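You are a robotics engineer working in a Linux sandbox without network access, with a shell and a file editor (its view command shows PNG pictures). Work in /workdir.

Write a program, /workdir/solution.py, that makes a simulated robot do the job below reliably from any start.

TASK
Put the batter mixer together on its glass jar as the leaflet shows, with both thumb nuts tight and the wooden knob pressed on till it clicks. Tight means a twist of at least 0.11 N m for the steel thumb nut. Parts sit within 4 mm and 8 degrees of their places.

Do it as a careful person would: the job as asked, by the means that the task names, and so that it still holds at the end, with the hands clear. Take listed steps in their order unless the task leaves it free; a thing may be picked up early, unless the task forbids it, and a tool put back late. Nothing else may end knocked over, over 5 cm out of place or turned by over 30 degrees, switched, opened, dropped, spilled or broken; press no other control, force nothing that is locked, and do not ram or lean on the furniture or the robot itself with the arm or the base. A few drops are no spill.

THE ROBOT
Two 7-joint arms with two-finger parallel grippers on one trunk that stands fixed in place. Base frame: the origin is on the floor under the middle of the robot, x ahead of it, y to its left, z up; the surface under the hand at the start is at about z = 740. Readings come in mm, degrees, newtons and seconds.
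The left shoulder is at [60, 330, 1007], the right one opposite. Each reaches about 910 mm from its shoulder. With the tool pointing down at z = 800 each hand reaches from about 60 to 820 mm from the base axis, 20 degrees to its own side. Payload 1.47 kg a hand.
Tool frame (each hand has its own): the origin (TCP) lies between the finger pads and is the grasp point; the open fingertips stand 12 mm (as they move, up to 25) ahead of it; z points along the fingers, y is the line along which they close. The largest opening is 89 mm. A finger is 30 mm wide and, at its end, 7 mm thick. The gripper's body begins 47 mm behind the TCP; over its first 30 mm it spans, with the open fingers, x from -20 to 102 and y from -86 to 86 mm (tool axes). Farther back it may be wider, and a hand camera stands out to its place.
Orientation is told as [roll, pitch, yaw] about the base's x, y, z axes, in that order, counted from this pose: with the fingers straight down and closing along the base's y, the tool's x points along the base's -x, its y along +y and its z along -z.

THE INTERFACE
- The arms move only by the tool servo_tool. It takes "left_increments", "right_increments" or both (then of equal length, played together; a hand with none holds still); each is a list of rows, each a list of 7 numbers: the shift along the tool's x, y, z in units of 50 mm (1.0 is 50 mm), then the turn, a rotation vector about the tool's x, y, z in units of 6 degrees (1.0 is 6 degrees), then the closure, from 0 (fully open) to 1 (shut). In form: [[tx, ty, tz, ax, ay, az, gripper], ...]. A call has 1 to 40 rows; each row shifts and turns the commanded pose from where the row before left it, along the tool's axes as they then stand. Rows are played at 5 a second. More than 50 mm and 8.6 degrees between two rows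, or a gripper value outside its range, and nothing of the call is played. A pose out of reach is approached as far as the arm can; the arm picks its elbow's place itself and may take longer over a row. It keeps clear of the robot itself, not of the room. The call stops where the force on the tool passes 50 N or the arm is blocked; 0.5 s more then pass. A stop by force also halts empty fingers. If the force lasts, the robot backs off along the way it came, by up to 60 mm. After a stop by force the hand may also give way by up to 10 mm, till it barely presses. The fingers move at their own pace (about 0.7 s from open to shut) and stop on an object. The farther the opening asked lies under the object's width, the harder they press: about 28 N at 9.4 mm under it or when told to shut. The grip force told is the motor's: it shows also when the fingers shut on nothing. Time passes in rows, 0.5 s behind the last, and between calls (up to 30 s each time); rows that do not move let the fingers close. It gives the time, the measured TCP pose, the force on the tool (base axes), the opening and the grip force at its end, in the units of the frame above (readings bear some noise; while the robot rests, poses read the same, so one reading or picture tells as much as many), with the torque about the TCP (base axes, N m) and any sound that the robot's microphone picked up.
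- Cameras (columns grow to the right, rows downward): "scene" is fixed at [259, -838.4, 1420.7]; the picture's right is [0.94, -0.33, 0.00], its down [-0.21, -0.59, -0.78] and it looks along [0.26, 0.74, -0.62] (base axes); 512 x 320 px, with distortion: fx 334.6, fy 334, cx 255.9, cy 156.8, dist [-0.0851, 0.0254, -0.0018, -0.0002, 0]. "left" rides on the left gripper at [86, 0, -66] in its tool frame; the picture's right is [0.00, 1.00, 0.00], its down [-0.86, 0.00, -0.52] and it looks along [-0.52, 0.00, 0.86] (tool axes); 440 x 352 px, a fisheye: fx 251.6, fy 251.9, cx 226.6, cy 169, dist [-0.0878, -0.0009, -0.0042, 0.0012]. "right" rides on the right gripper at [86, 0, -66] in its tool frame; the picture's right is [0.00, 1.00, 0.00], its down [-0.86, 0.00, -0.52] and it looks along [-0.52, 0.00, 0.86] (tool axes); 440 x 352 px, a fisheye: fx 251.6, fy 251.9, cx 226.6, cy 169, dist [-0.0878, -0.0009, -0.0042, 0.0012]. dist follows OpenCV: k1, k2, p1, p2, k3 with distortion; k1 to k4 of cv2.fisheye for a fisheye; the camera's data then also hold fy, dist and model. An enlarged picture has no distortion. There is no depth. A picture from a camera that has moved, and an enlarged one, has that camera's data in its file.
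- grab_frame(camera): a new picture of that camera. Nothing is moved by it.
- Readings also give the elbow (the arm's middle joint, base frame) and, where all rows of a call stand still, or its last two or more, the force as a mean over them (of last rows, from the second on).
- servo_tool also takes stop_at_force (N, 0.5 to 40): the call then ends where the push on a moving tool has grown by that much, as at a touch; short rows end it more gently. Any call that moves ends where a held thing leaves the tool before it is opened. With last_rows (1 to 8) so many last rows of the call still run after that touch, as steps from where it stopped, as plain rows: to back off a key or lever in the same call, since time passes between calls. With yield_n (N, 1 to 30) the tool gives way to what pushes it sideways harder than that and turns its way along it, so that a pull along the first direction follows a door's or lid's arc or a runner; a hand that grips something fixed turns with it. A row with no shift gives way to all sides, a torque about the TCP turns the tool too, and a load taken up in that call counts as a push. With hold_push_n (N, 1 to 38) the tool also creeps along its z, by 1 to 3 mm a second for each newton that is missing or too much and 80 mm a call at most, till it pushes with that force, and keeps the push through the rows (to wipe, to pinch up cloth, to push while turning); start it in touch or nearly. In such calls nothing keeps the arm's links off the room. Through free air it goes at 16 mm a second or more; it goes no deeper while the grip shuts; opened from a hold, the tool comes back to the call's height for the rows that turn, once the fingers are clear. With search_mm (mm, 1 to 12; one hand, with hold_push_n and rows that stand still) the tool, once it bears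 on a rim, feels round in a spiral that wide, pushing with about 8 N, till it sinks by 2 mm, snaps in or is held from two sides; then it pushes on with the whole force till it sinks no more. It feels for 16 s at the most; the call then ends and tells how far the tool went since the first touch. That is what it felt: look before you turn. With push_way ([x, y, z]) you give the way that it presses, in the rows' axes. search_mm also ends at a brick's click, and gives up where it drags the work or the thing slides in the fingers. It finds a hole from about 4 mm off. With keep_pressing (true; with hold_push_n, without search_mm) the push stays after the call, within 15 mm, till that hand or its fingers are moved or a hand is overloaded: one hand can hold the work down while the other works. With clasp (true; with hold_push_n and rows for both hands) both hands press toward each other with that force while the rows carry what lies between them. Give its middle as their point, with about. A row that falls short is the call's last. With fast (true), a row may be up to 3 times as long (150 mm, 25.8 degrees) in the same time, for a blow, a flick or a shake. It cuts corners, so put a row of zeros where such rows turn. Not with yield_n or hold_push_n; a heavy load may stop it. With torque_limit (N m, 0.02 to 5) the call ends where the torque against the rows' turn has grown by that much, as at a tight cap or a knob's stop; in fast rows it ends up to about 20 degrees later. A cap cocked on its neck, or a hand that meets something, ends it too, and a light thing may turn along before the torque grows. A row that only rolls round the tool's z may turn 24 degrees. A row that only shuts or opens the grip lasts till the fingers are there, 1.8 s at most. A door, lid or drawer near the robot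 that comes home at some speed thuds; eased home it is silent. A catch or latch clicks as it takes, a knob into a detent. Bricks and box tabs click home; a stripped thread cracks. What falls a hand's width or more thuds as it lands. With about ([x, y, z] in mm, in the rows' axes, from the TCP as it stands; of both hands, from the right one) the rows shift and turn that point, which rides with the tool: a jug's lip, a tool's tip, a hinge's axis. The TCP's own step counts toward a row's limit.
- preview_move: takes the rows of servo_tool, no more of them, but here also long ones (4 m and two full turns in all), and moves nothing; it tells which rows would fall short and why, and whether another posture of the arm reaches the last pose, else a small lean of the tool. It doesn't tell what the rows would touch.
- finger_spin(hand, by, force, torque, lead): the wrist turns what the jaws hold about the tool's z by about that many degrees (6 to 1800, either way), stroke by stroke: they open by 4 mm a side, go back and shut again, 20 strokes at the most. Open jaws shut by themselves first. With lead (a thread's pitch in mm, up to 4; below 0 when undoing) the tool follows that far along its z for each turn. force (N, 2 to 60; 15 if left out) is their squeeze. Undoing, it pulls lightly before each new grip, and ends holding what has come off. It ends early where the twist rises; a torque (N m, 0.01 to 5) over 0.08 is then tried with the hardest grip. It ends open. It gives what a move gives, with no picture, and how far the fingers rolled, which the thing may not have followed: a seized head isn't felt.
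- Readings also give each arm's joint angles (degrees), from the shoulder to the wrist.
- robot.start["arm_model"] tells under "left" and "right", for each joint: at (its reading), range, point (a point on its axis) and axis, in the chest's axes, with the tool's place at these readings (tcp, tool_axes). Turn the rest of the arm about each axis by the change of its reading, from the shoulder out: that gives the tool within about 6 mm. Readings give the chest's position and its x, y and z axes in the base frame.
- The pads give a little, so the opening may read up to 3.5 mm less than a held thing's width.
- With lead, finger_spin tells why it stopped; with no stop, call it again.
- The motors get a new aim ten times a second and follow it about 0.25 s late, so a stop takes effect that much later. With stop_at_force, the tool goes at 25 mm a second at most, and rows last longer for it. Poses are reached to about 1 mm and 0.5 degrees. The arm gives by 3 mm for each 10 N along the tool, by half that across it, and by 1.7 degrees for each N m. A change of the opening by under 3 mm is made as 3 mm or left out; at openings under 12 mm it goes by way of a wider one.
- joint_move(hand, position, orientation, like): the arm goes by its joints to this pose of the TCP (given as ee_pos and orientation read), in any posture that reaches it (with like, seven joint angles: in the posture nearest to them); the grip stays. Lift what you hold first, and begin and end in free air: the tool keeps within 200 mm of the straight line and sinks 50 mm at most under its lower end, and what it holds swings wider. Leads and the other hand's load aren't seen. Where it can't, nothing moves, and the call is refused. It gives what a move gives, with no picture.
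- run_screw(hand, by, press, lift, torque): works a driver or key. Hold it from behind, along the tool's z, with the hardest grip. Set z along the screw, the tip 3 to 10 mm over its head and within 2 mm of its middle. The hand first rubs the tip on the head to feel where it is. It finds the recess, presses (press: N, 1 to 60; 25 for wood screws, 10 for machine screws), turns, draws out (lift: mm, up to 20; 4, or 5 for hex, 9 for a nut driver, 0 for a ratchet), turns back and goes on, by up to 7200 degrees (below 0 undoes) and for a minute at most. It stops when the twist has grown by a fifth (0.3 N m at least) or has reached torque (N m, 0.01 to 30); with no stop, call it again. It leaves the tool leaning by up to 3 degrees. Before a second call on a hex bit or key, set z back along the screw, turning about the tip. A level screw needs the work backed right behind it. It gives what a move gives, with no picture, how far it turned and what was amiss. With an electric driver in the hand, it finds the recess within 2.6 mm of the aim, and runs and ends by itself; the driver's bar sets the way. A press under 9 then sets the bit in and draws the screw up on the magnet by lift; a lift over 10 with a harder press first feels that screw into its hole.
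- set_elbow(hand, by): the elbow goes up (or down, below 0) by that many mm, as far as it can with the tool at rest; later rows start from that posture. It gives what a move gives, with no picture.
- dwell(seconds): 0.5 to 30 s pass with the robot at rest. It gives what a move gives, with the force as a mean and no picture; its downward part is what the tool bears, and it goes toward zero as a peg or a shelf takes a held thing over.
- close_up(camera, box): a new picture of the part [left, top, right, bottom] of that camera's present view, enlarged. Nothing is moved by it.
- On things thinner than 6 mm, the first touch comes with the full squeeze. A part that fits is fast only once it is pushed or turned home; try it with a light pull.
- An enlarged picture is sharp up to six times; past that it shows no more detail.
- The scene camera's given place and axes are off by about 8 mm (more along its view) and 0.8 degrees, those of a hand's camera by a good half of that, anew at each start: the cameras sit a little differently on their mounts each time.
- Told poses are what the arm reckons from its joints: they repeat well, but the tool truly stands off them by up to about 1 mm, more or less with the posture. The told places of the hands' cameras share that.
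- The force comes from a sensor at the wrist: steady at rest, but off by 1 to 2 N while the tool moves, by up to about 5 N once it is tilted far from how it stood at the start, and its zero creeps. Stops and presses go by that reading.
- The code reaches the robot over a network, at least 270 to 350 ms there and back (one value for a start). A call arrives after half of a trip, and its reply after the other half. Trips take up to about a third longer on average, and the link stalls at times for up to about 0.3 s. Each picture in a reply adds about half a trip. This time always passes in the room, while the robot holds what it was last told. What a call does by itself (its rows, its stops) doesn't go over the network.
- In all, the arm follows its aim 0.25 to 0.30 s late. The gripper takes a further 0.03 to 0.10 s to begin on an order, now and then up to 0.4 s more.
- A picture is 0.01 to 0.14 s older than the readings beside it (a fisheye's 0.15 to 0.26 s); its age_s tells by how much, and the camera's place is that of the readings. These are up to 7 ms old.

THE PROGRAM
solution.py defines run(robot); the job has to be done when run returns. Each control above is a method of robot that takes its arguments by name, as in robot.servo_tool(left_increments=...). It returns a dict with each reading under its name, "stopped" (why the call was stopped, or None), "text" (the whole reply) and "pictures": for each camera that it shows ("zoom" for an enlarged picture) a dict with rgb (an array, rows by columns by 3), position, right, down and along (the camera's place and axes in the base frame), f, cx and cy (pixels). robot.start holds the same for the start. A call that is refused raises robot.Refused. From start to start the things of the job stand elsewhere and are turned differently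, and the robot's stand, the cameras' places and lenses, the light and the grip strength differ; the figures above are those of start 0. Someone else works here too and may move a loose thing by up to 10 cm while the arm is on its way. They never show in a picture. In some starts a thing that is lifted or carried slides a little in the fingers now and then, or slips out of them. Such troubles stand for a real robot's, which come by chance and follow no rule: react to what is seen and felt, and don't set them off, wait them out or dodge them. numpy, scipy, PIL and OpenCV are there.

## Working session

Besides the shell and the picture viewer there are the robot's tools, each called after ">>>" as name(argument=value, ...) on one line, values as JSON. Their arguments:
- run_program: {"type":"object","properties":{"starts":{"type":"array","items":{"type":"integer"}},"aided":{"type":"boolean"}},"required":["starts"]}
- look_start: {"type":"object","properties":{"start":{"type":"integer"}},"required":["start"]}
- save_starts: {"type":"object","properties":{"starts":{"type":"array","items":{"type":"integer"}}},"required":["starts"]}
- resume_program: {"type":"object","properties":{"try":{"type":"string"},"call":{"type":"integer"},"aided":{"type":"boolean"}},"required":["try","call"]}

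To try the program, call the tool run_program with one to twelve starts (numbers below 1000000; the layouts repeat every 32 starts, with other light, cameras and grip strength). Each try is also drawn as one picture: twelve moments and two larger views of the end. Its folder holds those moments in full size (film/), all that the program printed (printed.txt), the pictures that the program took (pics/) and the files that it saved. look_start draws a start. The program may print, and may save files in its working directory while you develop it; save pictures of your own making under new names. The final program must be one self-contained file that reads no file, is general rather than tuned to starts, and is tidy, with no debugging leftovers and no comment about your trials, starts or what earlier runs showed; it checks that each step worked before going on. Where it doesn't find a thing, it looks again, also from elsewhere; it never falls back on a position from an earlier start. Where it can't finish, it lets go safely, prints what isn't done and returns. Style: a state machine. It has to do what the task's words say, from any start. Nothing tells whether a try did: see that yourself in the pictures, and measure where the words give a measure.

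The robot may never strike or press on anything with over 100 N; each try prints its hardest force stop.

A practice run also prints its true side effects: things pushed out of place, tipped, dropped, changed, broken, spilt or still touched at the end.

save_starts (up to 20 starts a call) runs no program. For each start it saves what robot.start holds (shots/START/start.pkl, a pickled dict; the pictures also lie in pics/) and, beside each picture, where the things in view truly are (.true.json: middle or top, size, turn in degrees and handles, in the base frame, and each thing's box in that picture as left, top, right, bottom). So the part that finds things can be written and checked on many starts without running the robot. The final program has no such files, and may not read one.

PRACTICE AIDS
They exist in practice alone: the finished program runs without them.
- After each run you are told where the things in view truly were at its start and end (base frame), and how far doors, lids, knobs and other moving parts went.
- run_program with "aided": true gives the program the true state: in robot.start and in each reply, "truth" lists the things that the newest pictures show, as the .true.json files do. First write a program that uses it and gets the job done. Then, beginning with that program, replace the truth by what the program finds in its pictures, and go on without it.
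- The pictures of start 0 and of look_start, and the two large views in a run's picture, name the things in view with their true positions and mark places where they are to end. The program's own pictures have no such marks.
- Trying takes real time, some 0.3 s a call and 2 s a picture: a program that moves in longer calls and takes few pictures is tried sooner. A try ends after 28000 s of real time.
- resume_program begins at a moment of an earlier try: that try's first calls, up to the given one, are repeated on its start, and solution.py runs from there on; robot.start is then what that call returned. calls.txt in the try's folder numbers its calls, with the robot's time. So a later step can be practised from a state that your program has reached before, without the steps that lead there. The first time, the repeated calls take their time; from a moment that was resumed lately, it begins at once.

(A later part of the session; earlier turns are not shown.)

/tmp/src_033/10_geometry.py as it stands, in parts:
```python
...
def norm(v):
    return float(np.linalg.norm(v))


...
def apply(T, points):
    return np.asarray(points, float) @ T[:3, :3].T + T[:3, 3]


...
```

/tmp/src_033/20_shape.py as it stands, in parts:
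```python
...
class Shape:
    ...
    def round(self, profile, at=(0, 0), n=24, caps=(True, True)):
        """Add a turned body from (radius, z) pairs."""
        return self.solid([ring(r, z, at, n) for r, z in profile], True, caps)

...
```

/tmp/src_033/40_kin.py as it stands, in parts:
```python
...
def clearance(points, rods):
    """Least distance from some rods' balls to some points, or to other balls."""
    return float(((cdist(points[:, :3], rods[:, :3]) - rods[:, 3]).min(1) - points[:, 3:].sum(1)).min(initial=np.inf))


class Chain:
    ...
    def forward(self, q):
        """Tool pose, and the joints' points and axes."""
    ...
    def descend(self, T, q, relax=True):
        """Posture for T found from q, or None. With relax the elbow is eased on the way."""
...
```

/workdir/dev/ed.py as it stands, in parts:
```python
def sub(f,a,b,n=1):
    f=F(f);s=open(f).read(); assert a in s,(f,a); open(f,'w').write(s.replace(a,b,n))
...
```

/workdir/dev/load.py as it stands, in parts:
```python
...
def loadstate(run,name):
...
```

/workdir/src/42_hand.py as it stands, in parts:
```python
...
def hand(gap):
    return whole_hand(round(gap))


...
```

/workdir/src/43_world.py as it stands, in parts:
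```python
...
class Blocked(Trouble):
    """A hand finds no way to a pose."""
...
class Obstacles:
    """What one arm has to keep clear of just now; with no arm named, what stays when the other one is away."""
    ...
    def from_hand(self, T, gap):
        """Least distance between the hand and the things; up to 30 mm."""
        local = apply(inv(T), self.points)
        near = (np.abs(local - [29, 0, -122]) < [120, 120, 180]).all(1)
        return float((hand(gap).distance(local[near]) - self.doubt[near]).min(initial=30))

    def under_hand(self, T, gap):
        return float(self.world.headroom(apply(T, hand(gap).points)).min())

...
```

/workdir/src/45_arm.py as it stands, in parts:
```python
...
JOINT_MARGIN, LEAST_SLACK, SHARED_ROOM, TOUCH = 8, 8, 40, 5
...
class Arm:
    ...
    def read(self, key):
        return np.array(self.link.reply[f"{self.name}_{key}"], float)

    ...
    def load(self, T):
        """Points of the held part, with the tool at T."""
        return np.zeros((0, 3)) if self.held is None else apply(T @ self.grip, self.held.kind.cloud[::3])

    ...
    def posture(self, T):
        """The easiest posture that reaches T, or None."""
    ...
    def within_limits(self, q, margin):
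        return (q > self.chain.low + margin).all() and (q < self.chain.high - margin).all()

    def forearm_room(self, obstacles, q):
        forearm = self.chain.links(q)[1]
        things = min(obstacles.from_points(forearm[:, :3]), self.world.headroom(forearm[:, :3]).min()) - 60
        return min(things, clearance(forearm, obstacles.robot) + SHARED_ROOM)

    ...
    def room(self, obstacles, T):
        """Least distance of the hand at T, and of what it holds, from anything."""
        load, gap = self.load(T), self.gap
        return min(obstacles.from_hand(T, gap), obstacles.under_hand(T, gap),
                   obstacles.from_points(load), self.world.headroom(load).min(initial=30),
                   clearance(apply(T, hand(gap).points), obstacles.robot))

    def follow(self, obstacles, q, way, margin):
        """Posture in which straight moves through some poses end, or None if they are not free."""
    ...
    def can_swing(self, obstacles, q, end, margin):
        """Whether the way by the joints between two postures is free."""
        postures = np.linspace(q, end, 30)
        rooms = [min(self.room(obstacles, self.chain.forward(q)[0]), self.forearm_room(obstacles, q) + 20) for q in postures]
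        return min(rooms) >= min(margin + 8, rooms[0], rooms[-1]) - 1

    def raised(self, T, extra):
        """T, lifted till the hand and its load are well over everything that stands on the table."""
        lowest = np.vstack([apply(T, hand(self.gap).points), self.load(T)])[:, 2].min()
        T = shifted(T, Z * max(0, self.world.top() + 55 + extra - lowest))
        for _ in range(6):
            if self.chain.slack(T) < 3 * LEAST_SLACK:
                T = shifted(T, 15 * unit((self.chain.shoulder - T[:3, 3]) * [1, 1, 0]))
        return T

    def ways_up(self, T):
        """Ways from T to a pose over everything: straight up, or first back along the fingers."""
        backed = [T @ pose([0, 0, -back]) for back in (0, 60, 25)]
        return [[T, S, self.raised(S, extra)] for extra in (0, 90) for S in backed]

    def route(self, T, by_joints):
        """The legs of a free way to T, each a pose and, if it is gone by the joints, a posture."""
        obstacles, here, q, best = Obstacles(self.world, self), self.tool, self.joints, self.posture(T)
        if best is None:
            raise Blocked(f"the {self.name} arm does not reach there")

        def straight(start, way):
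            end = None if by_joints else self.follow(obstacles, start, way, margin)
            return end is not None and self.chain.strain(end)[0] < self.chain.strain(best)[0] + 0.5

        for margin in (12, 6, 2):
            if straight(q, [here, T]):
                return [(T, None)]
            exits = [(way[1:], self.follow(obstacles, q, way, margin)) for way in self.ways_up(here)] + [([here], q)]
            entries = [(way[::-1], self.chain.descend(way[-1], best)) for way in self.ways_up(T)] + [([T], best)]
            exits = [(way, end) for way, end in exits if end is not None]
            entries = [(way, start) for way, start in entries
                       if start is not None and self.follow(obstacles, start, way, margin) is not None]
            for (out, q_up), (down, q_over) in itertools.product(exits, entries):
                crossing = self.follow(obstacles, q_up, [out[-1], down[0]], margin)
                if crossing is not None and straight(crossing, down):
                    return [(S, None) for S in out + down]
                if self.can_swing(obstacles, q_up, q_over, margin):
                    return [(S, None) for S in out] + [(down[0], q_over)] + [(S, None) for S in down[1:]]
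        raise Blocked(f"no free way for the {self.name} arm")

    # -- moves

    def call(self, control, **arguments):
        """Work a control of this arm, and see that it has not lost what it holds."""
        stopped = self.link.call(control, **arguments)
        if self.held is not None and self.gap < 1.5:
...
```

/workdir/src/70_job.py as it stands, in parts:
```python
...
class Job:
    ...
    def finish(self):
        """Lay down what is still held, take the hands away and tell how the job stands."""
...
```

```bash
cd /workdir && cat /tmp/bl.py; echo ------; cat /tmp/rt.py; echo -----; cat dev/load.py; ls runs/035_start31/state | tail -12; sed -n 280,302p src/70_job.py; cat src/60_grasp.py
```

```text
exec(open('/workdir/dev/load.py').read())
for run,st in [a.split(':') for a in sys.argv[1:]]:
    job=loadstate(run,st);name,T=job.extra;arm=[a for a in job.arms if a.name==name][0];obs=Obstacles(job.world,arm)
    print(run,'q',arm.joints,'tool',arm.tool[:3,3],arm.tool[:3,2],arm.tool[:3,0],'goal q',arm.posture(T))
    for tag,ways,q0 in (('exit',arm.ways_up(arm.tool),arm.joints),('entry',arm.ways_up(T),arm.posture(T))):
      for way in ways:
        q=q0;out=[]
        for A,B in zip(way,way[1:]):
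            for S in between(A,B,int(norm(B[:3,3]-A[:3,3])/15)+1):
                q=arm.chain.descend(S,q,relax=False) if q is not None else None
                out.append('%.0f/%s'%(arm.room(obs,S),'x' if q is None else '%.0f%s'%(arm.forearm_room(obs,q),'' if arm.within_limits(q,JOINT_MARGIN) else 'L')))
        print(' ',tag,' '.join(out),q)
------
exec(open('/workdir/dev/load.py').read())
for run,st in [a.split(':') for a in sys.argv[1:]]:
    job=loadstate(run,st);name,T=job.extra;arm=[a for a in job.arms if a.name==name][0];t=time.time()
    try: print([(S[:3,3].round(),q is not None) for S,q in arm.route(T,False)],'%.1f'%(time.time()-t))
    except Trouble as e: print(e)
-----
import glob,pickle,time,json,os,sys
for _f in sorted(glob.glob('/workdir/src/*.py')): exec(compile(open(_f).read(),_f,'exec'),globals())
np.set_printoptions(precision=2,suppress=True,linewidth=170)
def truth(s):
    seen={}
    for c in ['scene','left','right']:
        for t in json.load(open(f'/workdir/shots/{s%32}/pics/000_{c}.true.json'))['things']:
            seen[(t['name'],tuple(t['centre']))]=t
    return list(seen.values())
def sheet(name,ims,n=4):
    ims=list(ims)
    while len(ims)%n: ims.append(ims[0]*0)
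    cv2.imwrite(name,np.vstack([np.hstack(ims[i:i+n]) for i in range(0,len(ims),n)])[:,:,::-1])
def mkview(name,pic,told,cam,scr):
    p=dict(pic);p['rgb']=cv2.imdecode(p['rgb'],1);p.update(position=told[:3,3],right=told[:3,0],down=told[:3,1],along=told[:3,2])
    return View(p,name,told,inv(told)@cam,[(kit()[n].shape if n in kit() else finger_shape(),at) for n,at in scr])
def rundir(run):
    return f'/workdir/runs/{run}' if os.path.isdir(f'/workdir/runs/{run}') else sorted(glob.glob(f'/workdir/runs/{run}*'))[-1]
def loadfit(run,n):
    run=rundir(run)
    f,who,V,kind,x,a,k,score,T=pickle.load(open(f'{run}/fit/{n:03d}.pkl','rb'))
    return [mkview(*v) for v in V],kit()[kind],(Prior(*x) if isinstance(x,tuple) else x),a,score,T
def dots(v,shape,T,z=2,col=(255,0,0),im=None):
    im=cv2.resize(v.rgb,None,fx=z,fy=z,interpolation=cv2.INTER_CUBIC) if im is None else im
    for u in v.visible(shape,T)[1]: cv2.circle(im,tuple(np.round((u+.5)*z-.5).astype(int)),1,col,-1)
    return im
def loadstate(run,name):
    run=rundir(run)
    job=Job.__new__(Job);link=Link.__new__(Link)
    class U(pickle.Unpickler):
        def persistent_load(self,i):
            return {'kind':lambda:kit()[i[1]],'step':lambda:[s for s in STEPS if s.label==i[1]][0],'link':lambda:link,'job':lambda:job,'cls':lambda:globals()[i[1]]}[i[0]]()
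    n,d,reply,_=U(open(f'{run}/state/{name}.pkl','rb')).load()
    job.__dict__.update(d);link.reply=reply
    job.world.__dict__.setdefault('bumps',[])
    for a in job.arms:
        a.__dict__.setdefault('zeros',np.zeros(7));a.__dict__.setdefault('shunned',[]);a.chain.__dict__.setdefault('column',balls(a.chain.shoulder - 270 * Z, a.chain.shoulder, 110, 5))
    return job
184_blocked.pkl
185_blocked.pkl
185_choose.pkl
185_finish.pkl
185_fit.pkl
189_blocked.pkl
32_calibrate.pkl
80_choose.pkl
80_find.pkl
89_pick.pkl
89_plan.pkl
99_hand_over.pkl
                    for grasp in grasps), key=first)

    def plan(self):
        """Choose the arm and the grasp. A part that no grasp takes to its place is first laid down elsewhere.

        If there is no grasp at all, the things beside it that the close look did not bear out are forgotten.
        """
        part, world = self.part, self.world
        obstacles = Obstacles(world, None, part)
        if part.kind.name == "beater":
            shafts = {arm: self.shaft_grasp(self.other(arm)) for arm in self.arms}
            plan, self.onward = plan_pick(world, self.arms, part, lambda arm, grasp: shafts[arm][0] + min(
                map(first, passes(inv(grasp.T), grasp.width, shafts[arm][1])), default=np.inf), True), self.hand_over
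        else:
            plan, self.onward = plan_pick(world, self.arms, part, lambda arm, grasp: self.fitting(
                arm, obstacles, inv(grasp.T), grasp.width)[0], True), self.fit
        if plan is None:
            spots = world.free_spots(part.kind.radius, 3)
            plan, self.onward = plan_pick(world, self.arms, part, lambda arm, grasp: self.parking(
                arm, obstacles, spots, inv(grasp.T), grasp.width)[0], False), self.park
        if plan is None:
            self.part, world.bumps = None, []
            world.loose = [thing for thing in world.loose if thing not in (part, *self.doubtful_beside(part))] + [part]
# ---------------------------------------------------------------- grasps

SPARE, TIGHT_SPARE, RELEASE_SPARE, APPROACH = 5.5, 2.5, 3.5, 45


class Grasp:
    """The tool's pose T on a part that is `width` wide there. With `fits` the fingers end over its seat."""

    def __init__(self, T, width, cost, fits):
        self.T, self.width, self.cost, self.fits = T, width, cost, fits


class Hold:
    """A place where the jaws can take a part across its axis, between two heights.

    widths: the part's width for each bearing of the tool. floor: how low the fingers may reach.
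    proud: how far before the axis the pads meet it. deepest: how far past that the fingertips may reach.
    weakness: what it counts against the hold that it is not a firm one.
    """

    def __init__(self, widths, low, high, floor, pitches, at=(0, 0), offsets=(-12, -6, 0, 6, 12),
                 proud=0, deepest=18, weakness=0):
        line = np.linspace(-0.5, 0.5, 21) * (high - low)
        self.grasps, groups = [], []
        for group, (pitch, offset, side) in enumerate(itertools.product(pitches, offsets, widths)):
            R = downward(side, pitch)
            middle = [*at, (low + high) / 2] - proud * np.sign(pitch) * heading(side)
            for bite in range(-3, deepest + 1):
                covered = (np.abs(line * R[2, 0] - offset) < PAD_HALF - 2) & (bite - line * R[2, 2] > 0.7)
                overlap = covered.mean() * (high - low)
                if overlap > 4:
                    tip = middle + R @ [offset, 0, bite]
                    cost = 5 * max(0, 1 - overlap / min(high - low, 16)) + 0.12 * (18 - bite) + 0.06 * abs(offset)
                    self.grasps.append(Grasp(pose(tip - R[:, 2] * tip_length(widths[side]), R), widths[side],
                                             cost + weakness, tip[2] - PAD_HALF * abs(R[2, 0]) >= floor))
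                    groups.append(group)
        self.groups = np.array(groups)
        self.costs = np.array([grasp.cost for grasp in self.grasps])
        self.fits = np.array([grasp.fits for grasp in self.grasps])
        self.poses = np.array([grasp.T for grasp in self.grasps])
        self.corners = np.array([apply(grasp.T, [[x, y * (grasp.width / 2 + out), tip_length(grasp.width)]
                                                 for x in (-PAD_HALF, PAD_HALF) for y in (-1, 1) for out in (0, SPARE + 7)])
                                 for grasp in self.grasps])

    def usable(self, T, world, fitting):
        """The deepest grasp of each group that comes from above and keeps the fingertips off the table."""
        up = T[2, :3] @ self.poses[:, :3, :3]
        good = (up[:, 2] < -0.52) & (np.abs(up[:, 1]) < 0.42) & (self.fits | (not fitting))
        good &= world.headroom(apply(T, self.corners)).min(1) > 1.6
        order = np.flatnonzero(good)[np.argsort(self.costs[good])]
        return [self.grasps[i] for i in order[np.unique(self.groups[order], return_index=True)[1]]]


STEEP, LEVEL, ANY_WAY = range(-30, 31, 15), (*range(-120, -59, 15), *range(60, 121, 15)), range(-135, 136, 15)


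def around(width, count, phase=0.0):
    return {phase + 360 * i / count: width for i in range(count)}


@functools.cache
def shaft_hold():
    """The square end of its shaft, by which a beater is stood in its socket."""
    return Hold(around(6, 4), 108, 122, 106.5, STEEP, offsets=(-6, 0, 6))


@functools.cache
def holds(name):
    """The holds by which a kind of part is picked up.

    A beater is taken across its cage, by the upper two wires or by one; by its shaft only to lay it elsewhere.
    """
    if name == "beater":
        return [Hold(around(43.2, 4), 32, 58, 0, LEVEL),
                Hold(around(31.3, 4, 45), 32, 58, 0, LEVEL, proud=14.2),
                Hold(around(31.3, 4, 45), 32, 58, 0, LEVEL, proud=14.2, deepest=9),
                Hold(around(2.7, 4), 32, 58, 0, (-105, -90, -75, 75, 90, 105), offsets=(-6, 0, 6),
                     proud=20.1, deepest=9, weakness=1.5),
                Hold(around(8.8, 12), 85, 107, np.inf, LEVEL, offsets=(0,), weakness=5)]
    return [Hold(*{
        "plate": (around(10, 24), 8, 26, 8, STEEP, AXLE),
        "brass gear": (around(24.8, BRASS_TEETH, BRASS_PHASE + 90 + 180 / BRASS_TEETH), 0, GEAR_THICK, 1.8, ANY_WAY),
        "red gear": (around(18, 24), 14, 36, 18, range(-90, 91, 15)),
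        "bridge": (around(28, 2), 0, BRIDGE_THICK, 1.5, STEEP),
        "thumb nut": (around(NUT_WIDTH, 12, 15), NUT_COLLAR, NUT_THICK, 2, ANY_WAY),
        "crank": (around(22, 2), 0, CRANK_THICK, 1.8, range(-45, 46, 15), (-8, 0)),
        "knob": (around(25, 24), 21, 31, 4, ANY_WAY),
    }[name])]


def tilt_cost(T):
    return (angle(T[:3, 2], -Z) / 28) ** 2


def cramp_cost(room):
    return 0.5 * max(0, 7 - room) + 2 * max(0, 2 - room)


def passes(grip, width, grasp):
    """(cost, grasp) for each quarter turn of a grasp on a beater's shaft that keeps clear of the hand that holds it."""
    turned = [pose(R=turn(Z, quarter)) @ grasp.T for quarter in QUARTERS]
    rooms = [hand(width + 20).distance(apply(grip @ T, hand(24).points)).min() for T in turned]
    return [(max(0, 30 - room) / 6, Grasp(T, grasp.width, 0, True)) for room, T in zip(rooms, turned) if room > 6]


def plan_pick(world, arms, thing, onward, fitting):
    """The best (cost, arm, grasp, gap) for picking a part up, or None. onward(arm, grasp) is the cost of what follows."""
    obstacles, options, found = Obstacles(world, None, thing), [], []
    for grasp in (grasp for hold in holds(thing.kind.name) for grasp in hold.usable(thing.T, world, fitting)):
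        T = thing.T @ grasp.T
        if max(arm.chain.slack(T) for arm in arms) < LEAST_SLACK:
            continue
        for spare, cost in ((SPARE, 0), (TIGHT_SPARE, 2)):
            gap = grasp.width + 2 * spare
            way = [shifted(T, -share * APPROACH * along) for along in (T[:3, 2], -Z) for share in (0.5, 1)]
            room = min(obstacles.from_hand(S, gap) for S in (T, *way))
            free = obstacles.under_hand(T, gap) > 1.2 and hand(gap).distance(apply(inv(grasp.T), thing.kind.cloud)).min() > 1.5
            if room > 0.3 and free:
                options.append((cost + grasp.cost + tilt_cost(T) + 8 * T[2, 1] ** 2 + cramp_cost(room), grasp, gap))
            if room > 3:
                break
    for cost, grasp, gap in sorted(options, key=first):
        if len(found) >= 16 or found and cost > min(plan[0] for plan in found):
            break
        T = thing.T @ grasp.T
        for arm in arms:
            if arm.chain.slack(T) >= LEAST_SLACK:
                total = cost + onward(arm, grasp) + 0.5 * arm.dice.random()
                total += arm.effort(obstacles, T) if total < np.inf else 0
                if total < np.inf and arm.posture(T @ pose([0, 0, -APPROACH])) is not None:
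                    found.append((total, arm, grasp, gap))
    return min(found, key=first, default=None)


def best_landing(arm, obstacles, options, width, rise):
    """The best (cost, pose) among some for the tool to set a part down at; (inf, None) if none will do."""
    gap, best, tried = max(width + 2 * RELEASE_SPARE, 15), (np.inf, None), 0
    options = [(cost + tilt_cost(T), T) for cost, T in options if T[2, 2] < -0.52 and arm.chain.slack(T) >= LEAST_SLACK]
    for cost, T in sorted(options, key=first):
        if cost > best[0] or tried >= 12:
            break
        room = min(obstacles.from_hand(S, gap) for S in (T, shifted(T, Z * rise / 2), T @ pose([0, 0, -20])))
        if room > 0.7 and arm.posture(shifted(T, Z * rise)) is not None:
            tried += 1
            best = min(best, (cost + cramp_cost(room) + arm.effort(obstacles, T), T), key=first)
    return best


def rest_options(world, spots, kind, grip, width):
    """(cost, pose) of the tool for laying a part down so that it is easier to take again."""
    upright = 180 - np.degrees(np.arctan2(grip[0, 2], grip[2, 2]))
    tilts = {"beater": {98: 0, 70: 6, 50: 12}, "knob": {0: 0, 80: 3}}.get(kind.name, {0: 0, 30: 3, 90: 12})
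    options = []
    for (cost, spot), side, tilt, sign in itertools.product(spots, range(0, 360, 30), tilts, (-1, 1)):
        lean = wrap(upright + sign * tilt)
        if abs(lean) < 58 and (tilt or sign > 0):
            rest = world.resting(kind, spot, downward(side, lean) @ grip[:3, :3])
            T = rest @ inv(grip)
            drop = max(0, 1.5 - world.headroom(apply(T, hand(width + 2 * RELEASE_SPARE).points)).min())
            facing = angle(rest[:3, 2] * [1, 1, 0], -X) / 30 * (tilt >= 80 and kind.name != "beater")
            if drop < 10:
                options.append((cost + tilts[tilt] + 0.5 * drop + facing, shifted(T, Z * drop)))
    return options
```

```bash
cd /workdir && export OMP_NUM_THREADS=1 && python3 /tmp/bl.py 035_start31:189_blocked 035_start14:98_blocked 035_start14:488_blocked; python3 - <<'E'
exec(open('/workdir/dev/load.py').read())
job=loadstate('035_start31','189_blocked');arm=job.arms[0]
print(arm.chain.low,arm.chain.high)
E
```

```text
035_start31 q [-50.5  73.7  80.5 138.8 -12.3   3.4 -74.8] tool [453.47 -44.11 914.67] [ 0.   -0.94 -0.33] [ 0.   -0.33  0.94] goal q [-17.38 -13.22 -14.49 108.55  -3.3   84.27 -31.21]
  exit 30/40 30/40 30/40 30/40 30/40 30/40 [-53.55  68.66  88.8  138.51  -9.46   7.2  -68.88]
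  exit 30/40 30/40 30/40 30/40 30/40 30/40 30/40 [-65.35  71.31  91.03 142.32 -10.55  14.53 -70.91]
  exit 30/40 30/40 30/40 30/40 30/40 30/40 [-58.52  69.73  89.8  140.32  -9.99  10.05 -69.67]
  exit 30/40 30/40 30/40 30/40 30/40 30/40 30/40 30/40 30/40 30/40 30/40 30/40 [-57.53  62.78 100.56 134.71  -5.84  14.41 -60.76]
  exit 30/40 30/40 30/40 30/40 30/40 30/40 30/40 30/40 30/40 30/40 30/40 30/40 30/40 [-68.48  66.9  103.56 138.23  -6.81  21.42 -62.43]
  exit 30/40 30/40 30/40 30/40 30/40 30/40 30/40 30/40 30/40 30/40 30/40 30/40 [-62.19  64.48 101.94 136.39  -6.34  17.15 -61.38]
  entry 30/40 30/40 [-17.38 -13.22 -14.49 108.55  -3.3   84.27 -31.21]
  entry 30/40 30/40 30/40 30/40 30/40 [-17.22 -10.72 -14.54  96.17  -2.68  94.2  -31.75]
  entry 30/40 30/40 30/40 [-17.3  -12.49 -14.45 103.75  -3.09  88.35 -31.37]
  entry 30/40 30/40 [-17.38 -13.22 -14.49 108.55  -3.3   84.27 -31.21]
  entry 30/40 30/40 30/40 30/40 30/40 [-17.22 -10.72 -14.54  96.17  -2.68  94.2  -31.75]
  entry 30/40 30/40 30/40 [-17.3  -12.49 -14.45 103.75  -3.09  88.35 -31.37]
035_start14 q [ 58.1  35.7 -48.  105.9  31.7  52.   45.9] tool [595.66 177.51 826.48] [ 0.02  0.02 -1.  ] [0.64 0.77 0.03] goal q [-18.78  28.93  75.58 160.73  16.65 -45.96 141.83]
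  exit 29/40 29/40 29/40 29/40 29/40 30/40 30/40 30/40 30/40 [ 62.45  26.55 -55.37  98.26  22.33  66.5   51.52]
  exit 29/40 28/40 28/40 28/40 28/40 30/40 30/40 30/40 30/40 [ 62.77  26.36 -55.47  98.51  22.21  66.4   51.71]
  exit 29/40 28/40 29/40 29/40 29/40 30/40 30/40 30/40 30/40 [ 62.58  26.47 -55.41  98.36  22.28  66.46  51.6 ]
  exit 29/40 29/40 29/40 29/40 29/40 30/40 30/40 30/40 30/40 30/40 30/40 30/40 30/40 30/40 30/40 [ 61.67  23.72 -57.39  86.37  19.    79.75  53.8 ]
  exit 29/40 28/40 28/40 28/40 28/40 30/40 30/40 30/40 30/40 30/40 30/40 30/40 30/40 30/40 30/40 [ 62.04  23.51 -57.51  86.64  18.85  79.65  54.  ]
  exit 29/40 28/40 29/40 29/40 29/40 30/40 30/40 30/40 30/40 30/40 30/40 30/40 30/40 30/40 30/40 [ 61.82  23.63 -57.44  86.48  18.94  79.71  53.88]
  entry 30/40 30/40 30/40 30/40 30/40 30/40 30/40 30/40 [-74.74  22.43 137.65 158.5   36.08 -21.86 136.04]
  entry 30/40 30/39 30/28 30/18 30/19 30/22 30/26 30/31 30/36 [-90.05  31.18 154.05 166.68  43.75 -19.66 130.83]
  entry 30/40 30/40 30/40 30/40 30/40 30/40 30/40 30/40 [-81.27  25.84 144.65 161.95  39.19 -21.42 133.72]
  entry 30/40 30/40 30/40 30/40 30/40 30/40 30/40 30/40 30/40 30/40 30/40L 30/x 30/x 30/x None
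  entry 30/40 30/39 30/28 30/18 30/19 30/22 30/27 30/32 30/38 30/40 30/x 30/x 30/x 30/x 30/x None
  entry 30/40 30/40 30/40 30/40 30/40 30/40 30/40 30/40 30/40 30/40 30/x 30/x 30/x 30/x None
035_start14 q [ 76.3  53.5 -10.3  70.6 -54.4 114.3 131. ] tool [431.53 -50.51 940.66] [ 0.5   0.86 -0.11] [0.05 0.09 0.99] goal q [-17.39 -13.2  -14.49 108.5   -3.3   84.31 -31.2 ]
  exit 30/17 27/9 18/1 11/-7 0/-18 -12/-29 -23/-40 [ 77.61  46.41 -11.79  69.6  -58.   118.23 123.05]
  exit 27/6 20/-4 13/-13 9/-20 -2/-29 -13/-37 -23/-47 -32/-56 -39/-64 -44/-71 [ 81.17  53.96 -11.66  56.95 -56.99 124.77 119.85]
  exit 29/8 22/-1 12/-8 3/-16 -4/-24 -10/-31 -19/-39 -30/-51 [ 78.85  50.81 -11.85  62.35 -57.73 121.11 120.87]
  exit 30/17 26/9 18/1 11/-8 -1/-19 -13/-30 -24/-40 -34/-50 -42/-59 -48/-66 -50/-72 -63/-75 -76/-87 [ 78.82  42.47 -13.77  63.66 -62.97 122.25 112.41]
  exit 27/6 20/-4 13/-13 9/-20 -3/-29 -14/-38 -24/-48 -33/-58 -40/-66 -44/-72 -53/-77 -66/-90 -76/-103 -82/-116 -82/-127 -86/-131 [ 83.22  46.61 -13.56  56.83 -61.79 128.22 111.34]
  exit 29/8 22/-1 12/-8 3/-17 -5/-25 -11/-31 -20/-41 -32/-52 -43/-63 -52/-74 -58/-83 -61/-91 -60/-96 -65/-99 [ 79.95  47.68 -14.23  55.45 -62.99 124.94 109.53]
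  entry 30/40 30/40 [-17.39 -13.2  -14.49 108.5   -3.3   84.31 -31.2 ]
  entry 30/40 30/40 30/40 30/40 30/40 [-17.23 -10.69 -14.54  96.11  -2.68  94.24 -31.74]
  entry 30/40 30/40 30/40 [-17.31 -12.47 -14.45 103.69  -3.09  88.39 -31.37]
  entry 30/40 30/40 [-17.39 -13.2  -14.49 108.5   -3.3   84.31 -31.2 ]
  entry 30/40 30/40 30/40 30/40 30/40 [-17.23 -10.69 -14.54  96.11  -2.68  94.24 -31.74]
  entry 30/40 30/40 30/40 [-17.31 -12.47 -14.45 103.69  -3.09  88.39 -31.37]
[-175. -116. -175.   -3. -175.  -95. -175.] [175. 118. 175. 181. 175. 178. 175.]
```

```bash
cd /workdir && cat dev/ed.py && cp -r src /tmp/src_035 && python3 - <<'E'
exec(open('/workdir/dev/ed.py').read())
sub('arm','''                if self.can_swing(obstacles, q_up, q_over, margin):
                    return [(S, None) for S in out] + [(down[0], q_over)] + [(S, None) for S in down[1:]]
        raise Blocked(f"no free way for the {self.name} arm")
''','''                if self.can_swing(obstacles, q_up, q_over, margin):
                    return [(S, None) for S in out] + [(down[0], q_over)] + [(S, None) for S in down[1:]]
        for (out, q_up), (down, q_over) in itertools.islice(itertools.cycle(itertools.product(exits, entries)), 400):
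            via = self.detour(obstacles, q_up, q_over)
            if via is not None:
                swings = [(self.chain.forward(via)[0], via), (down[0], q_over)]
                return [(S, None) for S in out] + swings + [(S, None) for S in down[1:]]
        raise Blocked(f"no free way for the {self.name} arm")
''')
sub('arm','''    def raised(self, T, extra):''','''    def detour(self, obstacles, q, end):
        """A posture drawn by lot, if the joints get freely from q to the end by way of it."""
        via = q + (end - q) * self.dice.random(7) + self.dice.normal(0, 10, 7)
        T = self.chain.forward(via)[0]
        if not self.within_limits(via, JOINT_MARGIN + 6) or self.room(obstacles, T) < 25 or not self.overhead(T):
            return None
        return via if self.can_swing(obstacles, q, via, 12) and self.can_swing(obstacles, via, end, 12) else None

    def raised(self, T, extra):''')
E
grep -n "def can_swing" -A6 src/45_arm.py; ls runs/*/state/*_blocked.pkl | grep -E "runs/03[0-9]" 
```

```text
def sub(f,a,b,n=1):
    f=F(f);s=open(f).read(); assert a in s,(f,a); open(f,'w').write(s.replace(a,b,n))
def cut(f,a,b,new=''):
    f=F(f);s=open(f).read(); i=s.index(a); j=s.index(b,i) if b else len(s); open(f,'w').write(s[:i]+new+s[j:])
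def F(f):
    import glob
    return f if '/' in f else glob.glob(f'/workdir/src/*{f}.py')[0]
116:    def can_swing(self, obstacles, q, end, margin):
117-        """Whether the way by the joints between two postures is free."""
118-        postures = np.linspace(q, end, 30)
119-        rooms = [min(self.room(obstacles, self.chain.forward(q)[0]), self.forearm_room(obstacles, q) + 20) for q in postures]
120-        return min(rooms) >= min(margin + 8, rooms[0], rooms[-1]) - 1
121-
122-    def detour(self, obstacles, q, end):
runs/034_start20/state/572_blocked.pkl
runs/034_start20/state/670_blocked.pkl
runs/034_start31/state/404_blocked.pkl
runs/035_start14/state/488_blocked.pkl
runs/035_start14/state/98_blocked.pkl
runs/035_start31/state/184_blocked.pkl
runs/035_start31/state/185_blocked.pkl
runs/035_start31/state/189_blocked.pkl
runs/035_start8/state/523_blocked.pkl
runs/035_start9/state/489_blocked.pkl
runs/035_start9/state/564_blocked.pkl
runs/035_start9/state/578_blocked.pkl
```

```bash
cd /workdir && export OMP_NUM_THREADS=1 && cat > /tmp/sw.py <<'E'
exec(open('/workdir/dev/load.py').read())
for run,st in [a.split(':') for a in sys.argv[1:]]:
    job=loadstate(run,st);name,T=job.extra;arm=[a for a in job.arms if a.name==name][0];obs=Obstacles(job.world,arm)
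    for k in (0,3):
        qu=arm.follow(obs,arm.joints,arm.ways_up(arm.tool)[k],2); qo=arm.chain.descend(arm.ways_up(T)[0][-1],arm.posture(T))
        for q in np.linspace(qu,qo,10):
            S=arm.chain.forward(q)[0]; g=arm.gap
            print(S[:3,3].round(), 'things %.0f under %.0f robot %.0f fore %.0f'%(obs.from_hand(S,g),obs.under_hand(S,g),clearance(apply(S,hand(g).points),obs.robot),arm.forearm_room(obs,q)))
        print()
E
python3 /tmp/sw.py 035_start31:189_blocked
```

```text
[453. -44. 977.] things 30 under 190 robot 247 fore 40
[454. -13. 869.] things 0 under 86 robot 263 fore 40
[462.  54. 791.] things 0 under 2 robot 278 fore 6
[476. 142. 750.] things -6 under -40 robot 275 fore 33
[494. 238. 750.] things -6 under -37 robot 267 fore 29
[507. 331. 787.] things 14 under 4 robot 273 fore 40
[508. 413. 853.] things 30 under 72 robot 282 fore 40
[492. 478. 936.] things 30 under 158 robot 286 fore 40
[ 456.  527. 1022.] things 30 under 246 robot 276 fore 40
[ 400.  561. 1100.] things 30 under 338 robot 266 fore 40

[ 453.  -44. 1067.] things 30 under 280 robot 261 fore 40
[464. -24. 950.] things 30 under 167 robot 276 fore 40
[476.  33. 861.] things 0 under 72 robot 290 fore 40
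[491. 116. 808.] things 0 under 18 robot 297 fore 39
[507. 210. 796.] things -6 under 8 robot 289 fore 40
[517. 305. 821.] things 30 under 38 robot 286 fore 40
[515. 391. 877.] things 30 under 96 robot 289 fore 40
[497. 463. 950.] things 30 under 173 robot 287 fore 40
[ 458.  519. 1029.] things 30 under 253 robot 276 fore 40
[ 400.  561. 1100.] things 30 under 338 robot 266 fore 40
```

```bash
cd /workdir && export OMP_NUM_THREADS=1 && python3 - <<'E'
exec(open('/workdir/dev/ed.py').read())
sub('arm','''        T = self.chain.forward(via)[0]
        if not self.within_limits(via, JOINT_MARGIN + 6) or self.room(obstacles, T) < 25 or not self.overhead(T):
            return None
        return via if self.can_swing(obstacles, q, via, 12) and self.can_swing(obstacles, via, end, 12) else None
''','''        start, place, finish = (self.chain.forward(posture)[0][:3, 3] for posture in (q, via, end))
        near = norm(place - (start + finish) / 2) < 300 and place[2] > min(start[2], finish[2])
        if near and self.within_limits(via, JOINT_MARGIN + 6):
            if self.can_swing(obstacles, q, via, 12) and self.can_swing(obstacles, via, end, 12):
                return via
        return None
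''')
sub('arm','''        """A posture drawn by lot, if the joints get freely from q to the end by way of it."""''','''        """A posture drawn by lot by way of which the joints get freely from q to the end; None if it will not do."""''')
E
timeout 550 python3 /tmp/rt.py 035_start31:189_blocked 035_start31:184_blocked 035_start14:98_blocked 035_start14:488_blocked 035_start8:523_blocked 035_start9:489_blocked 035_start9:564_blocked 035_start9:578_blocked 034_start20:572_blocked 034_start31:404_blocked; grep -n blocked runs/035_start{8,9}/log.txt | cut -c1-200
```

```text
[(array([453., -44., 915.]), False), (array([453., -44., 977.]), False), (array([ 651.,  149., 1093.]), True), (array([ 400.,  561., 1160.]), True), (array([ 400.,  561., 1160.]), False), (array([ 400.,  561., 1100.]), False)] 17.1
[(array([454., -44., 915.]), False), (array([454., -44., 977.]), False), (array([ 651.,  149., 1094.]), True), (array([ 400.,  561., 1160.]), True), (array([ 400.,  561., 1160.]), False), (array([ 400.,  561., 1100.]), False)] 16.2
[(array([595., 177., 851.]), False), (array([595., 177., 946.]), False), (array([603.,  65., 989.]), True), (array([ 315.,  -12., 1072.]), True), (array([315., -12., 915.]), False), (array([340., -54., 881.]), False)] 16.9
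[(array([432., -51., 941.]), False), (array([ 382.,   30., 1095.]), True), (array([ 400.,  561., 1125.]), True), (array([ 400.,  561., 1125.]), False), (array([ 400.,  561., 1100.]), False)] 1.6
[(array([ 281., -360.,  898.]), False), (array([ 281., -360.,  994.]), False), (array([ 165., -310.,  925.]), True), (array([ 278., -291.,  796.]), True)] 3.2
no free way for the right arm
[(array([ 430.,  -67., 1613.]), False), (array([ 430.,  -67., 1613.]), False), (array([ 407.,   16., 1058.]), True), (array([ 407.,   16., 1058.]), False), (array([ 407.,   16., 1058.]), False)] 0.2
[(array([ 313.,   -7., 1642.]), False), (array([ 313.,   -7., 1642.]), False), (array([ 406.,   22., 1058.]), True), (array([ 406.,   22., 1058.]), False), (array([ 406.,   22., 1058.]), False)] 0.3
[(array([ 401., -561., 1099.]), False), (array([ 401., -561., 1099.]), False), (array([ 439.,  -69., 1210.]), True), (array([387.,  41., 941.]), True)] 3.1
[(array([672.,  81., 849.]), False), (array([617., 104., 988.]), False), (array([ 553.,   70., 1059.]), False), (array([ 553.,   70., 1059.]), False), (array([ 553.,   70., 1059.]), False)] 0.3
runs/035_start8/log.txt:238:   #523 blocked right no free way for the right arm from [ 279.93 -360.12  838.28] to [ 277.54 -430.75  795.91] [ 0.    0.89 -0.45] [0.   0.45 0.89]
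runs/035_start8/log.txt:239:   #523 blocked right no free way for the right arm from [ 279.93 -360.12  838.28] to [ 278.25 -291.18  795.91] [-0.   -0.89 -0.45] [-0.   -0.45  0.89]
runs/035_start9/log.txt:236:   #489 blocked right no free way for the right arm from [ 249.54 -263.42  812.79] to [ 307.99 -360.17  798.45] [-0.77  0.45 -0.45] [-0.39  0.23  0.89]
runs/035_start9/log.txt:237:   #489 blocked right no free way for the right arm from [ 249.54 -263.42  812.79] to [ 282.1  -385.4   798.45] [-0.45  0.77 -0.45] [-0.23  0.39  0.89]
runs/035_start9/log.txt:238:   #489 blocked right no free way for the right arm from [ 249.54 -263.42  812.79] to [ 317.79 -325.38  798.45] [-0.89  0.   -0.45] [-0.45  0.    0.89]
runs/035_start9/log.txt:239:   #489 blocked right no free way for the right arm from [ 249.54 -263.42  812.79] to [ 247.07 -394.3   798.45] [ 0.    0.89 -0.45] [0.   0.45 0.89]
runs/035_start9/log.txt:271:   #564 blocked right the right hand did not get where it was sent from [ 456.26  -22.08 1641.8 ] to [ 406.86   16.29 1058.38] [-0.16 -0.09 -0.98] [ 0.85  0.49 -0.19]
runs/035_start9/log.txt:284:   #578 blocked right the right hand did not get where it was sent from [ 330.74   41.57 1672.97] to [ 405.91   21.64 1058.38] [-0.19  0.   -0.98] [ 0.98  0.   -0.19]
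```

```bash
cd /workdir; sed -n 228,300p runs/035_start9/log.txt | cut -c1-280
```

```text
   #472 finger_spin left {'hand': 'left', 'by': 780, 'lead': 1.0, 'torque': 0.2} pos [425.1  71.7 917.7] F [0.9 0.1 0.2] M [-0.03  0.13  0.  ] gap 39.1 stop=the twist at the wrist rose to the torque asked for ['fingers rolled: 611.0']
  fit93 screw_down l thumb nut a=0.73 core [425.08  71.11 897.44] tilt 0.1 yaw 13.1 d [0.12 0.09 0.21] r [ 0.04 -0.06 13.38]
== #475 t=1323 real=2489 thumb nut 1: check
  fit94 inspect l bridged plate a=0.65 core [416.49  21.08 867.99] tilt 0.4 yaw -89.8 d [ 0.22  1.12 -0.07] r [-0.01 -0.16  0.99]
  fit95 locate l thumb nut a=0.74 core [424.67  71.04 897.27] tilt 0.3 yaw 13.1 d [-0.88 -0.   -3.39] r [ 0.27 -0.14 -0.92]
== #483 t=1336 real=2507 thumb nut 2: choose
== #483 t=1336 real=2507 thumb nut 2: find
   #486 joint_move right {'hand': 'right'} pos [ 248.8 -264.1  998.4] F [-0.1  0.1 -0.2] M [-0.01 -0.02  0.06] gap 88.8 stop=None []
   #489 blocked right no free way for the right arm from [ 249.54 -263.42  812.79] to [ 307.99 -360.17  798.45] [-0.77  0.45 -0.45] [-0.39  0.23  0.89]
   #489 blocked right no free way for the right arm from [ 249.54 -263.42  812.79] to [ 282.1  -385.4   798.45] [-0.45  0.77 -0.45] [-0.23  0.39  0.89]
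   #489 blocked right no free way for the right arm from [ 249.54 -263.42  812.79] to [ 317.79 -325.38  798.45] [-0.89  0.   -0.45] [-0.45  0.    0.89]
   #489 blocked right no free way for the right arm from [ 249.54 -263.42  812.79] to [ 247.07 -394.3   798.45] [ 0.    0.89 -0.45] [0.   0.45 0.89]
   #490 joint_move right {'hand': 'right'} pos [ 259.7 -330.2  992.5] F [-0.3  0.5 -0.6] M [-0.03 -0.03  0.03] gap 88.8 stop=None []
  fit96 identify r thumb nut a=0.10 core [ 234.76 -338.99  756.29] tilt 115.8 yaw -167.5
   #494 joint_move right {'hand': 'right'} pos [ 309.2 -290.7 1000.3] F [-0.4  0.6 -0.2] M [-0.04  0.02  0.13] gap 88.8 stop=None []
   #498 joint_move right {'hand': 'right'} pos [ 282.9 -305.6  998.2] F [-0.2  0.5 -0.2] M [-0.05  0.    0.08] gap 88.8 stop=None []
  fit97 identify r thumb nut a=0.11 core [ 235.75 -319.34  779.64] tilt 81.1 yaw -144.9
!!  ['find', 'refute'] the thumb nut is not where it seemed to be
== #500 t=1398 real=2578 thumb nut 2: survey
   #501 off right [-1.57 -1.38 -2.14] 0.2 at [ 400.  -561.3 1100. ] [] 
   #520 off left [2.05 0.98 0.74] 0.5 at [ 400.   560.7 1100. ] [] 
  stock rails 420,-179; crank 239,74; thumb nut 266,-379; knob 614,-289; stand 505,275; stand 505,190; jar 416,20; beater 400,47; beater 400,-6; plate 416,21; brass gear 401,48; brass gear 400,-5; red gear 426,21; bridge 426,22; thumb nut 425,71 board [395.97  20.46 751.99] leaf 
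== #532 t=1459 real=2648 thumb nut 2: choose
== #532 t=1459 real=2648 thumb nut 2: find
   #533 joint_move right {'hand': 'right'} pos [ 268.2 -378.7  992.8] F [-0.4  0.4 -0.3] M [-0.03 -0.06  0.03] gap 88.8 stop=None []
   #538 joint_move right {'hand': 'right'} pos [ 266.2 -299.   815.1] F [-0.5  0.3  0.2] M [ 0.03 -0.02  0.1 ] gap 88.8 stop=None []
  fit98 identify r thumb nut a=0.70 core [ 268.17 -377.9   760.35] tilt 0.5 yaw 7.2
== #539 t=1489 real=2676 thumb nut 2: plan
  plan right cost 6.3 gcost 1.3 tilt 0 side -8 pitch 0 g [ 0.    0.   26.82] room 30.0 open 11 8.2s
== #539 t=1489 real=2684 thumb nut 2: pick
   #541 joint_move right {'hand': 'right'} pos [ 268.3 -377.  1002. ] F [-0.5  0.4 -0.4] M [-0.03 -0.07  0.03] gap 36.7 stop=None []
  fit99 take r thumb nut a=0.66 core [ 268.33 -378.12  760.44] tilt 0.3 yaw 7.2 d [ 0.16 -0.22  0.09] r [ 0.18  0.05 -0.01]
   #547 servo_tool right {'stop_at_force': 6} pos [ 267.6 -378.7  778.7] F [-0.5  0.4 -0.2] M [-0.03 -0.05  0.04] gap 36.7 stop=None []
  fit100 held r thumb nut a=0.59 core [ 269.12 -378.69  806.09] d [-0.26 -0.13  0.02] r [-0.01 -0.28 -0.34]
== #550 t=1521 real=2716 thumb nut 2: fit
   refused joint_move was refused: it found no way there; nothing moved
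   #557 off right [ 77.44 -28.96 108.11] 34.1 at [ 445.09   99.32 1138.21] ['right hand out of reach, approached as far as the arm can: row 1 (row 1: joint 1 at its end (1 is at the shoulder); short by 14.0 mm and 4.0 degrees)'] [ 175.4  -44.3  -86.2   49.1  138.   -60.4 -165.8]
   #558 off right [114.26  52.38 182.53] 69.7 at [ 406.86   16.29 1058.38] ['right hand out of reach, approached as far as the arm can: row 1 (row 1: joint 1 at its end (1 is at the shoulder); short by 14.0 mm and 5.0 degrees)'] [ 175.5  -43.9  -86.8   49.7  137.6  -61.1 -163.9]
   refused joint_move was refused: it found no way there; nothing moved
   #561 off right [100.39 -70.47 -26.97] 17.8 at [ 350.08   25.72 1697.08] ['right hand out of reach, approached as far as the arm can: row 3 (row 3: joint 1 at its end (1 is at the shoulder); short by 7.0 mm and 1.0 degrees)'] [ 174.8  -35.   -37.7   30.2   97.6  -35.  -168.9]
   #562 off right [ 147.68 -206.19  130.78] 47.7 at [ 298.89  171.85 1530.44] ['right hand out of reach, approached as far as the arm can: row 1 (row 1: joint 1 at its end (1 is at the shoulder); short by 9.0 mm and 2.0 degrees)'] [ 175.5  -35.1  -38.    30.9   97.6  -36.7 -168.5
   #563 off right [  96.88 -204.27  385.24] 85.4 at [ 354.99  178.57 1262.65] ['right hand out of reach, approached as far as the arm can: row 1 (row 1: joint 1 at its end (1 is at the shoulder); short by 8.0 mm and 2.0 degrees)'] [ 175.9  -34.8  -41.3   30.3  100.2  -37.9 -167.3
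   #564 off right [ 49.4  -38.37 583.42] 129.5 at [ 406.86   16.29 1058.38] ['right hand out of reach, approached as far as the arm can: row 1 (row 1: joint 1 at its end (1 is at the shoulder); short by 16.0 mm and 4.0 degrees)'] [ 175.3  -35.   -42.6   31.5  100.4  -37.9 -165. ]
   #564 blocked right the right hand did not get where it was sent from [ 456.26  -22.08 1641.8 ] to [ 406.86   16.29 1058.38] [-0.16 -0.09 -0.98] [ 0.85  0.49 -0.19]
   refused joint_move was refused: it found no way there; nothing moved
   #568 off right [ 34.3  -35.3    3.76] 7.1 at [ 253.65   39.01 1680.77] ['right hand out of reach, approached as far as the arm can: row 4 (row 4: joint 1, 7 at its end (1 is at the shoulder); short by 23.0 mm and 4.0 degrees)'] [ 176.7  -34.5  -27.8   40.   105.9  -39.6 -173.3
   #569 off right [  55.86 -127.33   99.78] 29.6 at [ 229.18  147.45 1568.72] ['right hand out of reach, approached as far as the arm can: row 2 (row 2: joint 1, 7 at its end (1 is at the shoulder); short by 22.0 mm and 4.0 degrees)'] [ 175.8  -32.5  -34.5   37.8  115.8  -39.9 -1
   #570 off right [  23.81 -158.97  251.68] 56.8 at [ 275.04  200.25 1389.53] ['right hand out of reach, approached as far as the arm can: row 2 (row 2: joint 1, 7 at its end (1 is at the shoulder); short by 11.0 mm and 3.0 degrees)'] [ 175.5  -30.   -45.9   35.   127.8  -40.9 -1
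   #571 off right [ -36.47 -104.07  423.65] 91.1 at [ 350.54  153.76 1201.17] ['right hand out of reach, approached as far as the arm can: row 2 (row 2: joint 1, 7 at its end (1 is at the shoulder); short by 23.0 mm and 5.0 degrees)'] [ 175.1  -28.2  -55.3   32.9  137.8  -41.  -1
   #572 off right [-82.33  29.98 560.82] 129.5 at [ 405.91   21.64 1058.38] ['right hand out of reach, approached as far as the arm can: row 1 (row 1: joint 1 at its end (1 is at the shoulder); short by 12.0 mm and 3.0 degrees)'] [ 176.   -27.9  -57.2   32.2  136.8  -41.6 -171.7]
   refused joint_move was refused: it found no way there; nothing moved
   #574 off right [ 50.9   -4.82 -32.68] 9.2 at [ 230.05  -15.34 1791.61] ['right hand out of reach, approached as far as the arm can: row 3 (row 3: joint 1 at its end (1 is at the shoulder); short by 16.0 mm and 2.0 degrees)'] [ 175.   -25.2  -37.5   35.8   95.2  -24.9 -145. ]
   #575 off right [ 124.57 -118.74   31.42] 28.4 at [ 151.38  104.98 1723.51] ['right hand out of reach, approached as far as the arm can: row 1 (row 1: joint 1 at its end (1 is at the shoulder); short by 13.0 mm and 2.0 degrees)'] [ 175.5  -25.4  -37.8   35.5   98.9  -25.  -148.
   #576 off right [  88.07 -219.18  212.61] 56.0 at [ 191.59  226.37 1520.31] ['right hand out of reach, approached as far as the arm can: row 2 (row 2: joint 1 at its end (1 is at the shoulder); short by 18.0 mm and 3.0 degrees)'] [ 175.4  -25.3  -41.6   35.9  105.3  -27.  -149.
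   #577 off right [  -3.76 -169.39  427.77] 87.9 at [ 316.21  204.92 1260.31] ['right hand out of reach, approached as far as the arm can: row 3 (row 3: joint 1 at its end (1 is at the shoulder); short by 10.0 mm and 2.0 degrees)'] [ 174.5  -25.1  -50.3   36.6  113.3  -30.8 -142.
   #578 off right [-75.16  19.93 614.59] 131.2 at [ 405.91   21.64 1058.38] ['right hand out of reach, approached as far as the arm can: row 2 (row 2: joint 1 at its end (1 is at the shoulder); short by 24.0 mm and 5.0 degrees)'] [ 174.3  -25.5  -53.    37.2  113.7  -31.7 -137.1]
   #578 blocked right the right hand did not get where it was sent from [ 330.74   41.57 1672.97] to [ 405.91   21.64 1058.38] [-0.19  0.   -0.98] [ 0.98  0.   -0.19]
   refused joint_move was refused: it found no way there; nothing moved
   #584 off right [-2.2  -0.17 -1.09] 0.5 at [ 276.04  250.36 1378.49] [] 
   #585 off right [-3.87 -0.41 -1.83] 0.5 at [ 375.43  179.7  1190.77] [] 
   #586 off right [-4.99 -0.92 -2.66] 0.6 at [ 445.69   21.64 1056.4 ] [] 
   #590 joint_move right {'hand': 'right'} pos [ 303.8   86.5 1007.3] F [-0.4  0.1 -0.4] M [ 0.   -0.04  0.03] gap 25.9 stop=None []
  fit101 inspect r bridged plate a=0.66 core [414.98  21.49 867.77] tilt 0.6 yaw -89.6 d [-0.42 -1.51 -0.23] r [-0.21  0.12  0.17]
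   #593 off right [-1.16 -0.02 -1.84] 0.4 at [424.16 -28.4  939.15] [] 
  fit102 held r thumb nut a=0.57 core [423.23 -28.22 918.95] d [-0.18 -0.04  0.15] r [-0.01 -0.2   0.05]
   #598 servo_tool right {'stop_at_force': 5} pos [424.9 -28.6 921.7] F [0.  0.1 0. ] M [-0.01  0.05  0.04] gap 25.9 stop=stopped in row 14 (right hand): the force on the tool changed by as much as was asked; the commanded pose now lies on the row's line, as far along as the tool
== #600 t=1623 real=2893 thumb nut 2: check
  fit103 inspect r bridged plate a=0.66 core [415.14  21.37 868.23] tilt 0.4 yaw -89.9 d [0.12 0.16 0.46] r [ 0.19  0.03 -0.28]
  fit104 locate r thumb nut a=0.80 core [424.03 -28.43 903.62] tilt 0.5 yaw -0.3 d [-0.4   0.13  2.72] r [-0.29 -0.45 -0.1 ]
== #607 t=1631 real=2903 thumb nut 2: tighten
   #609 joint_move right {'hand': 'right'} pos [ 399.8 -561.4 1099.9] F [ 0.  -0.4 -0.2] M [0.08 0.01 0.03] gap 88.8 stop=None []
   #611 joint_move left {'hand': 'left'} pos [ 465.5  142.4 1028.4] F [ 0.5  0.3 -0.3] M [-0.08  0.02 -0.07] gap 0.0 stop=None []
   #613 servo_tool left {'stop_at_force': 10} pos [430.9  82.1 934.9] F [0.6 0.3 0. ] M [-0.04  0.01 -0.08] gap 0.0 stop=None []
```

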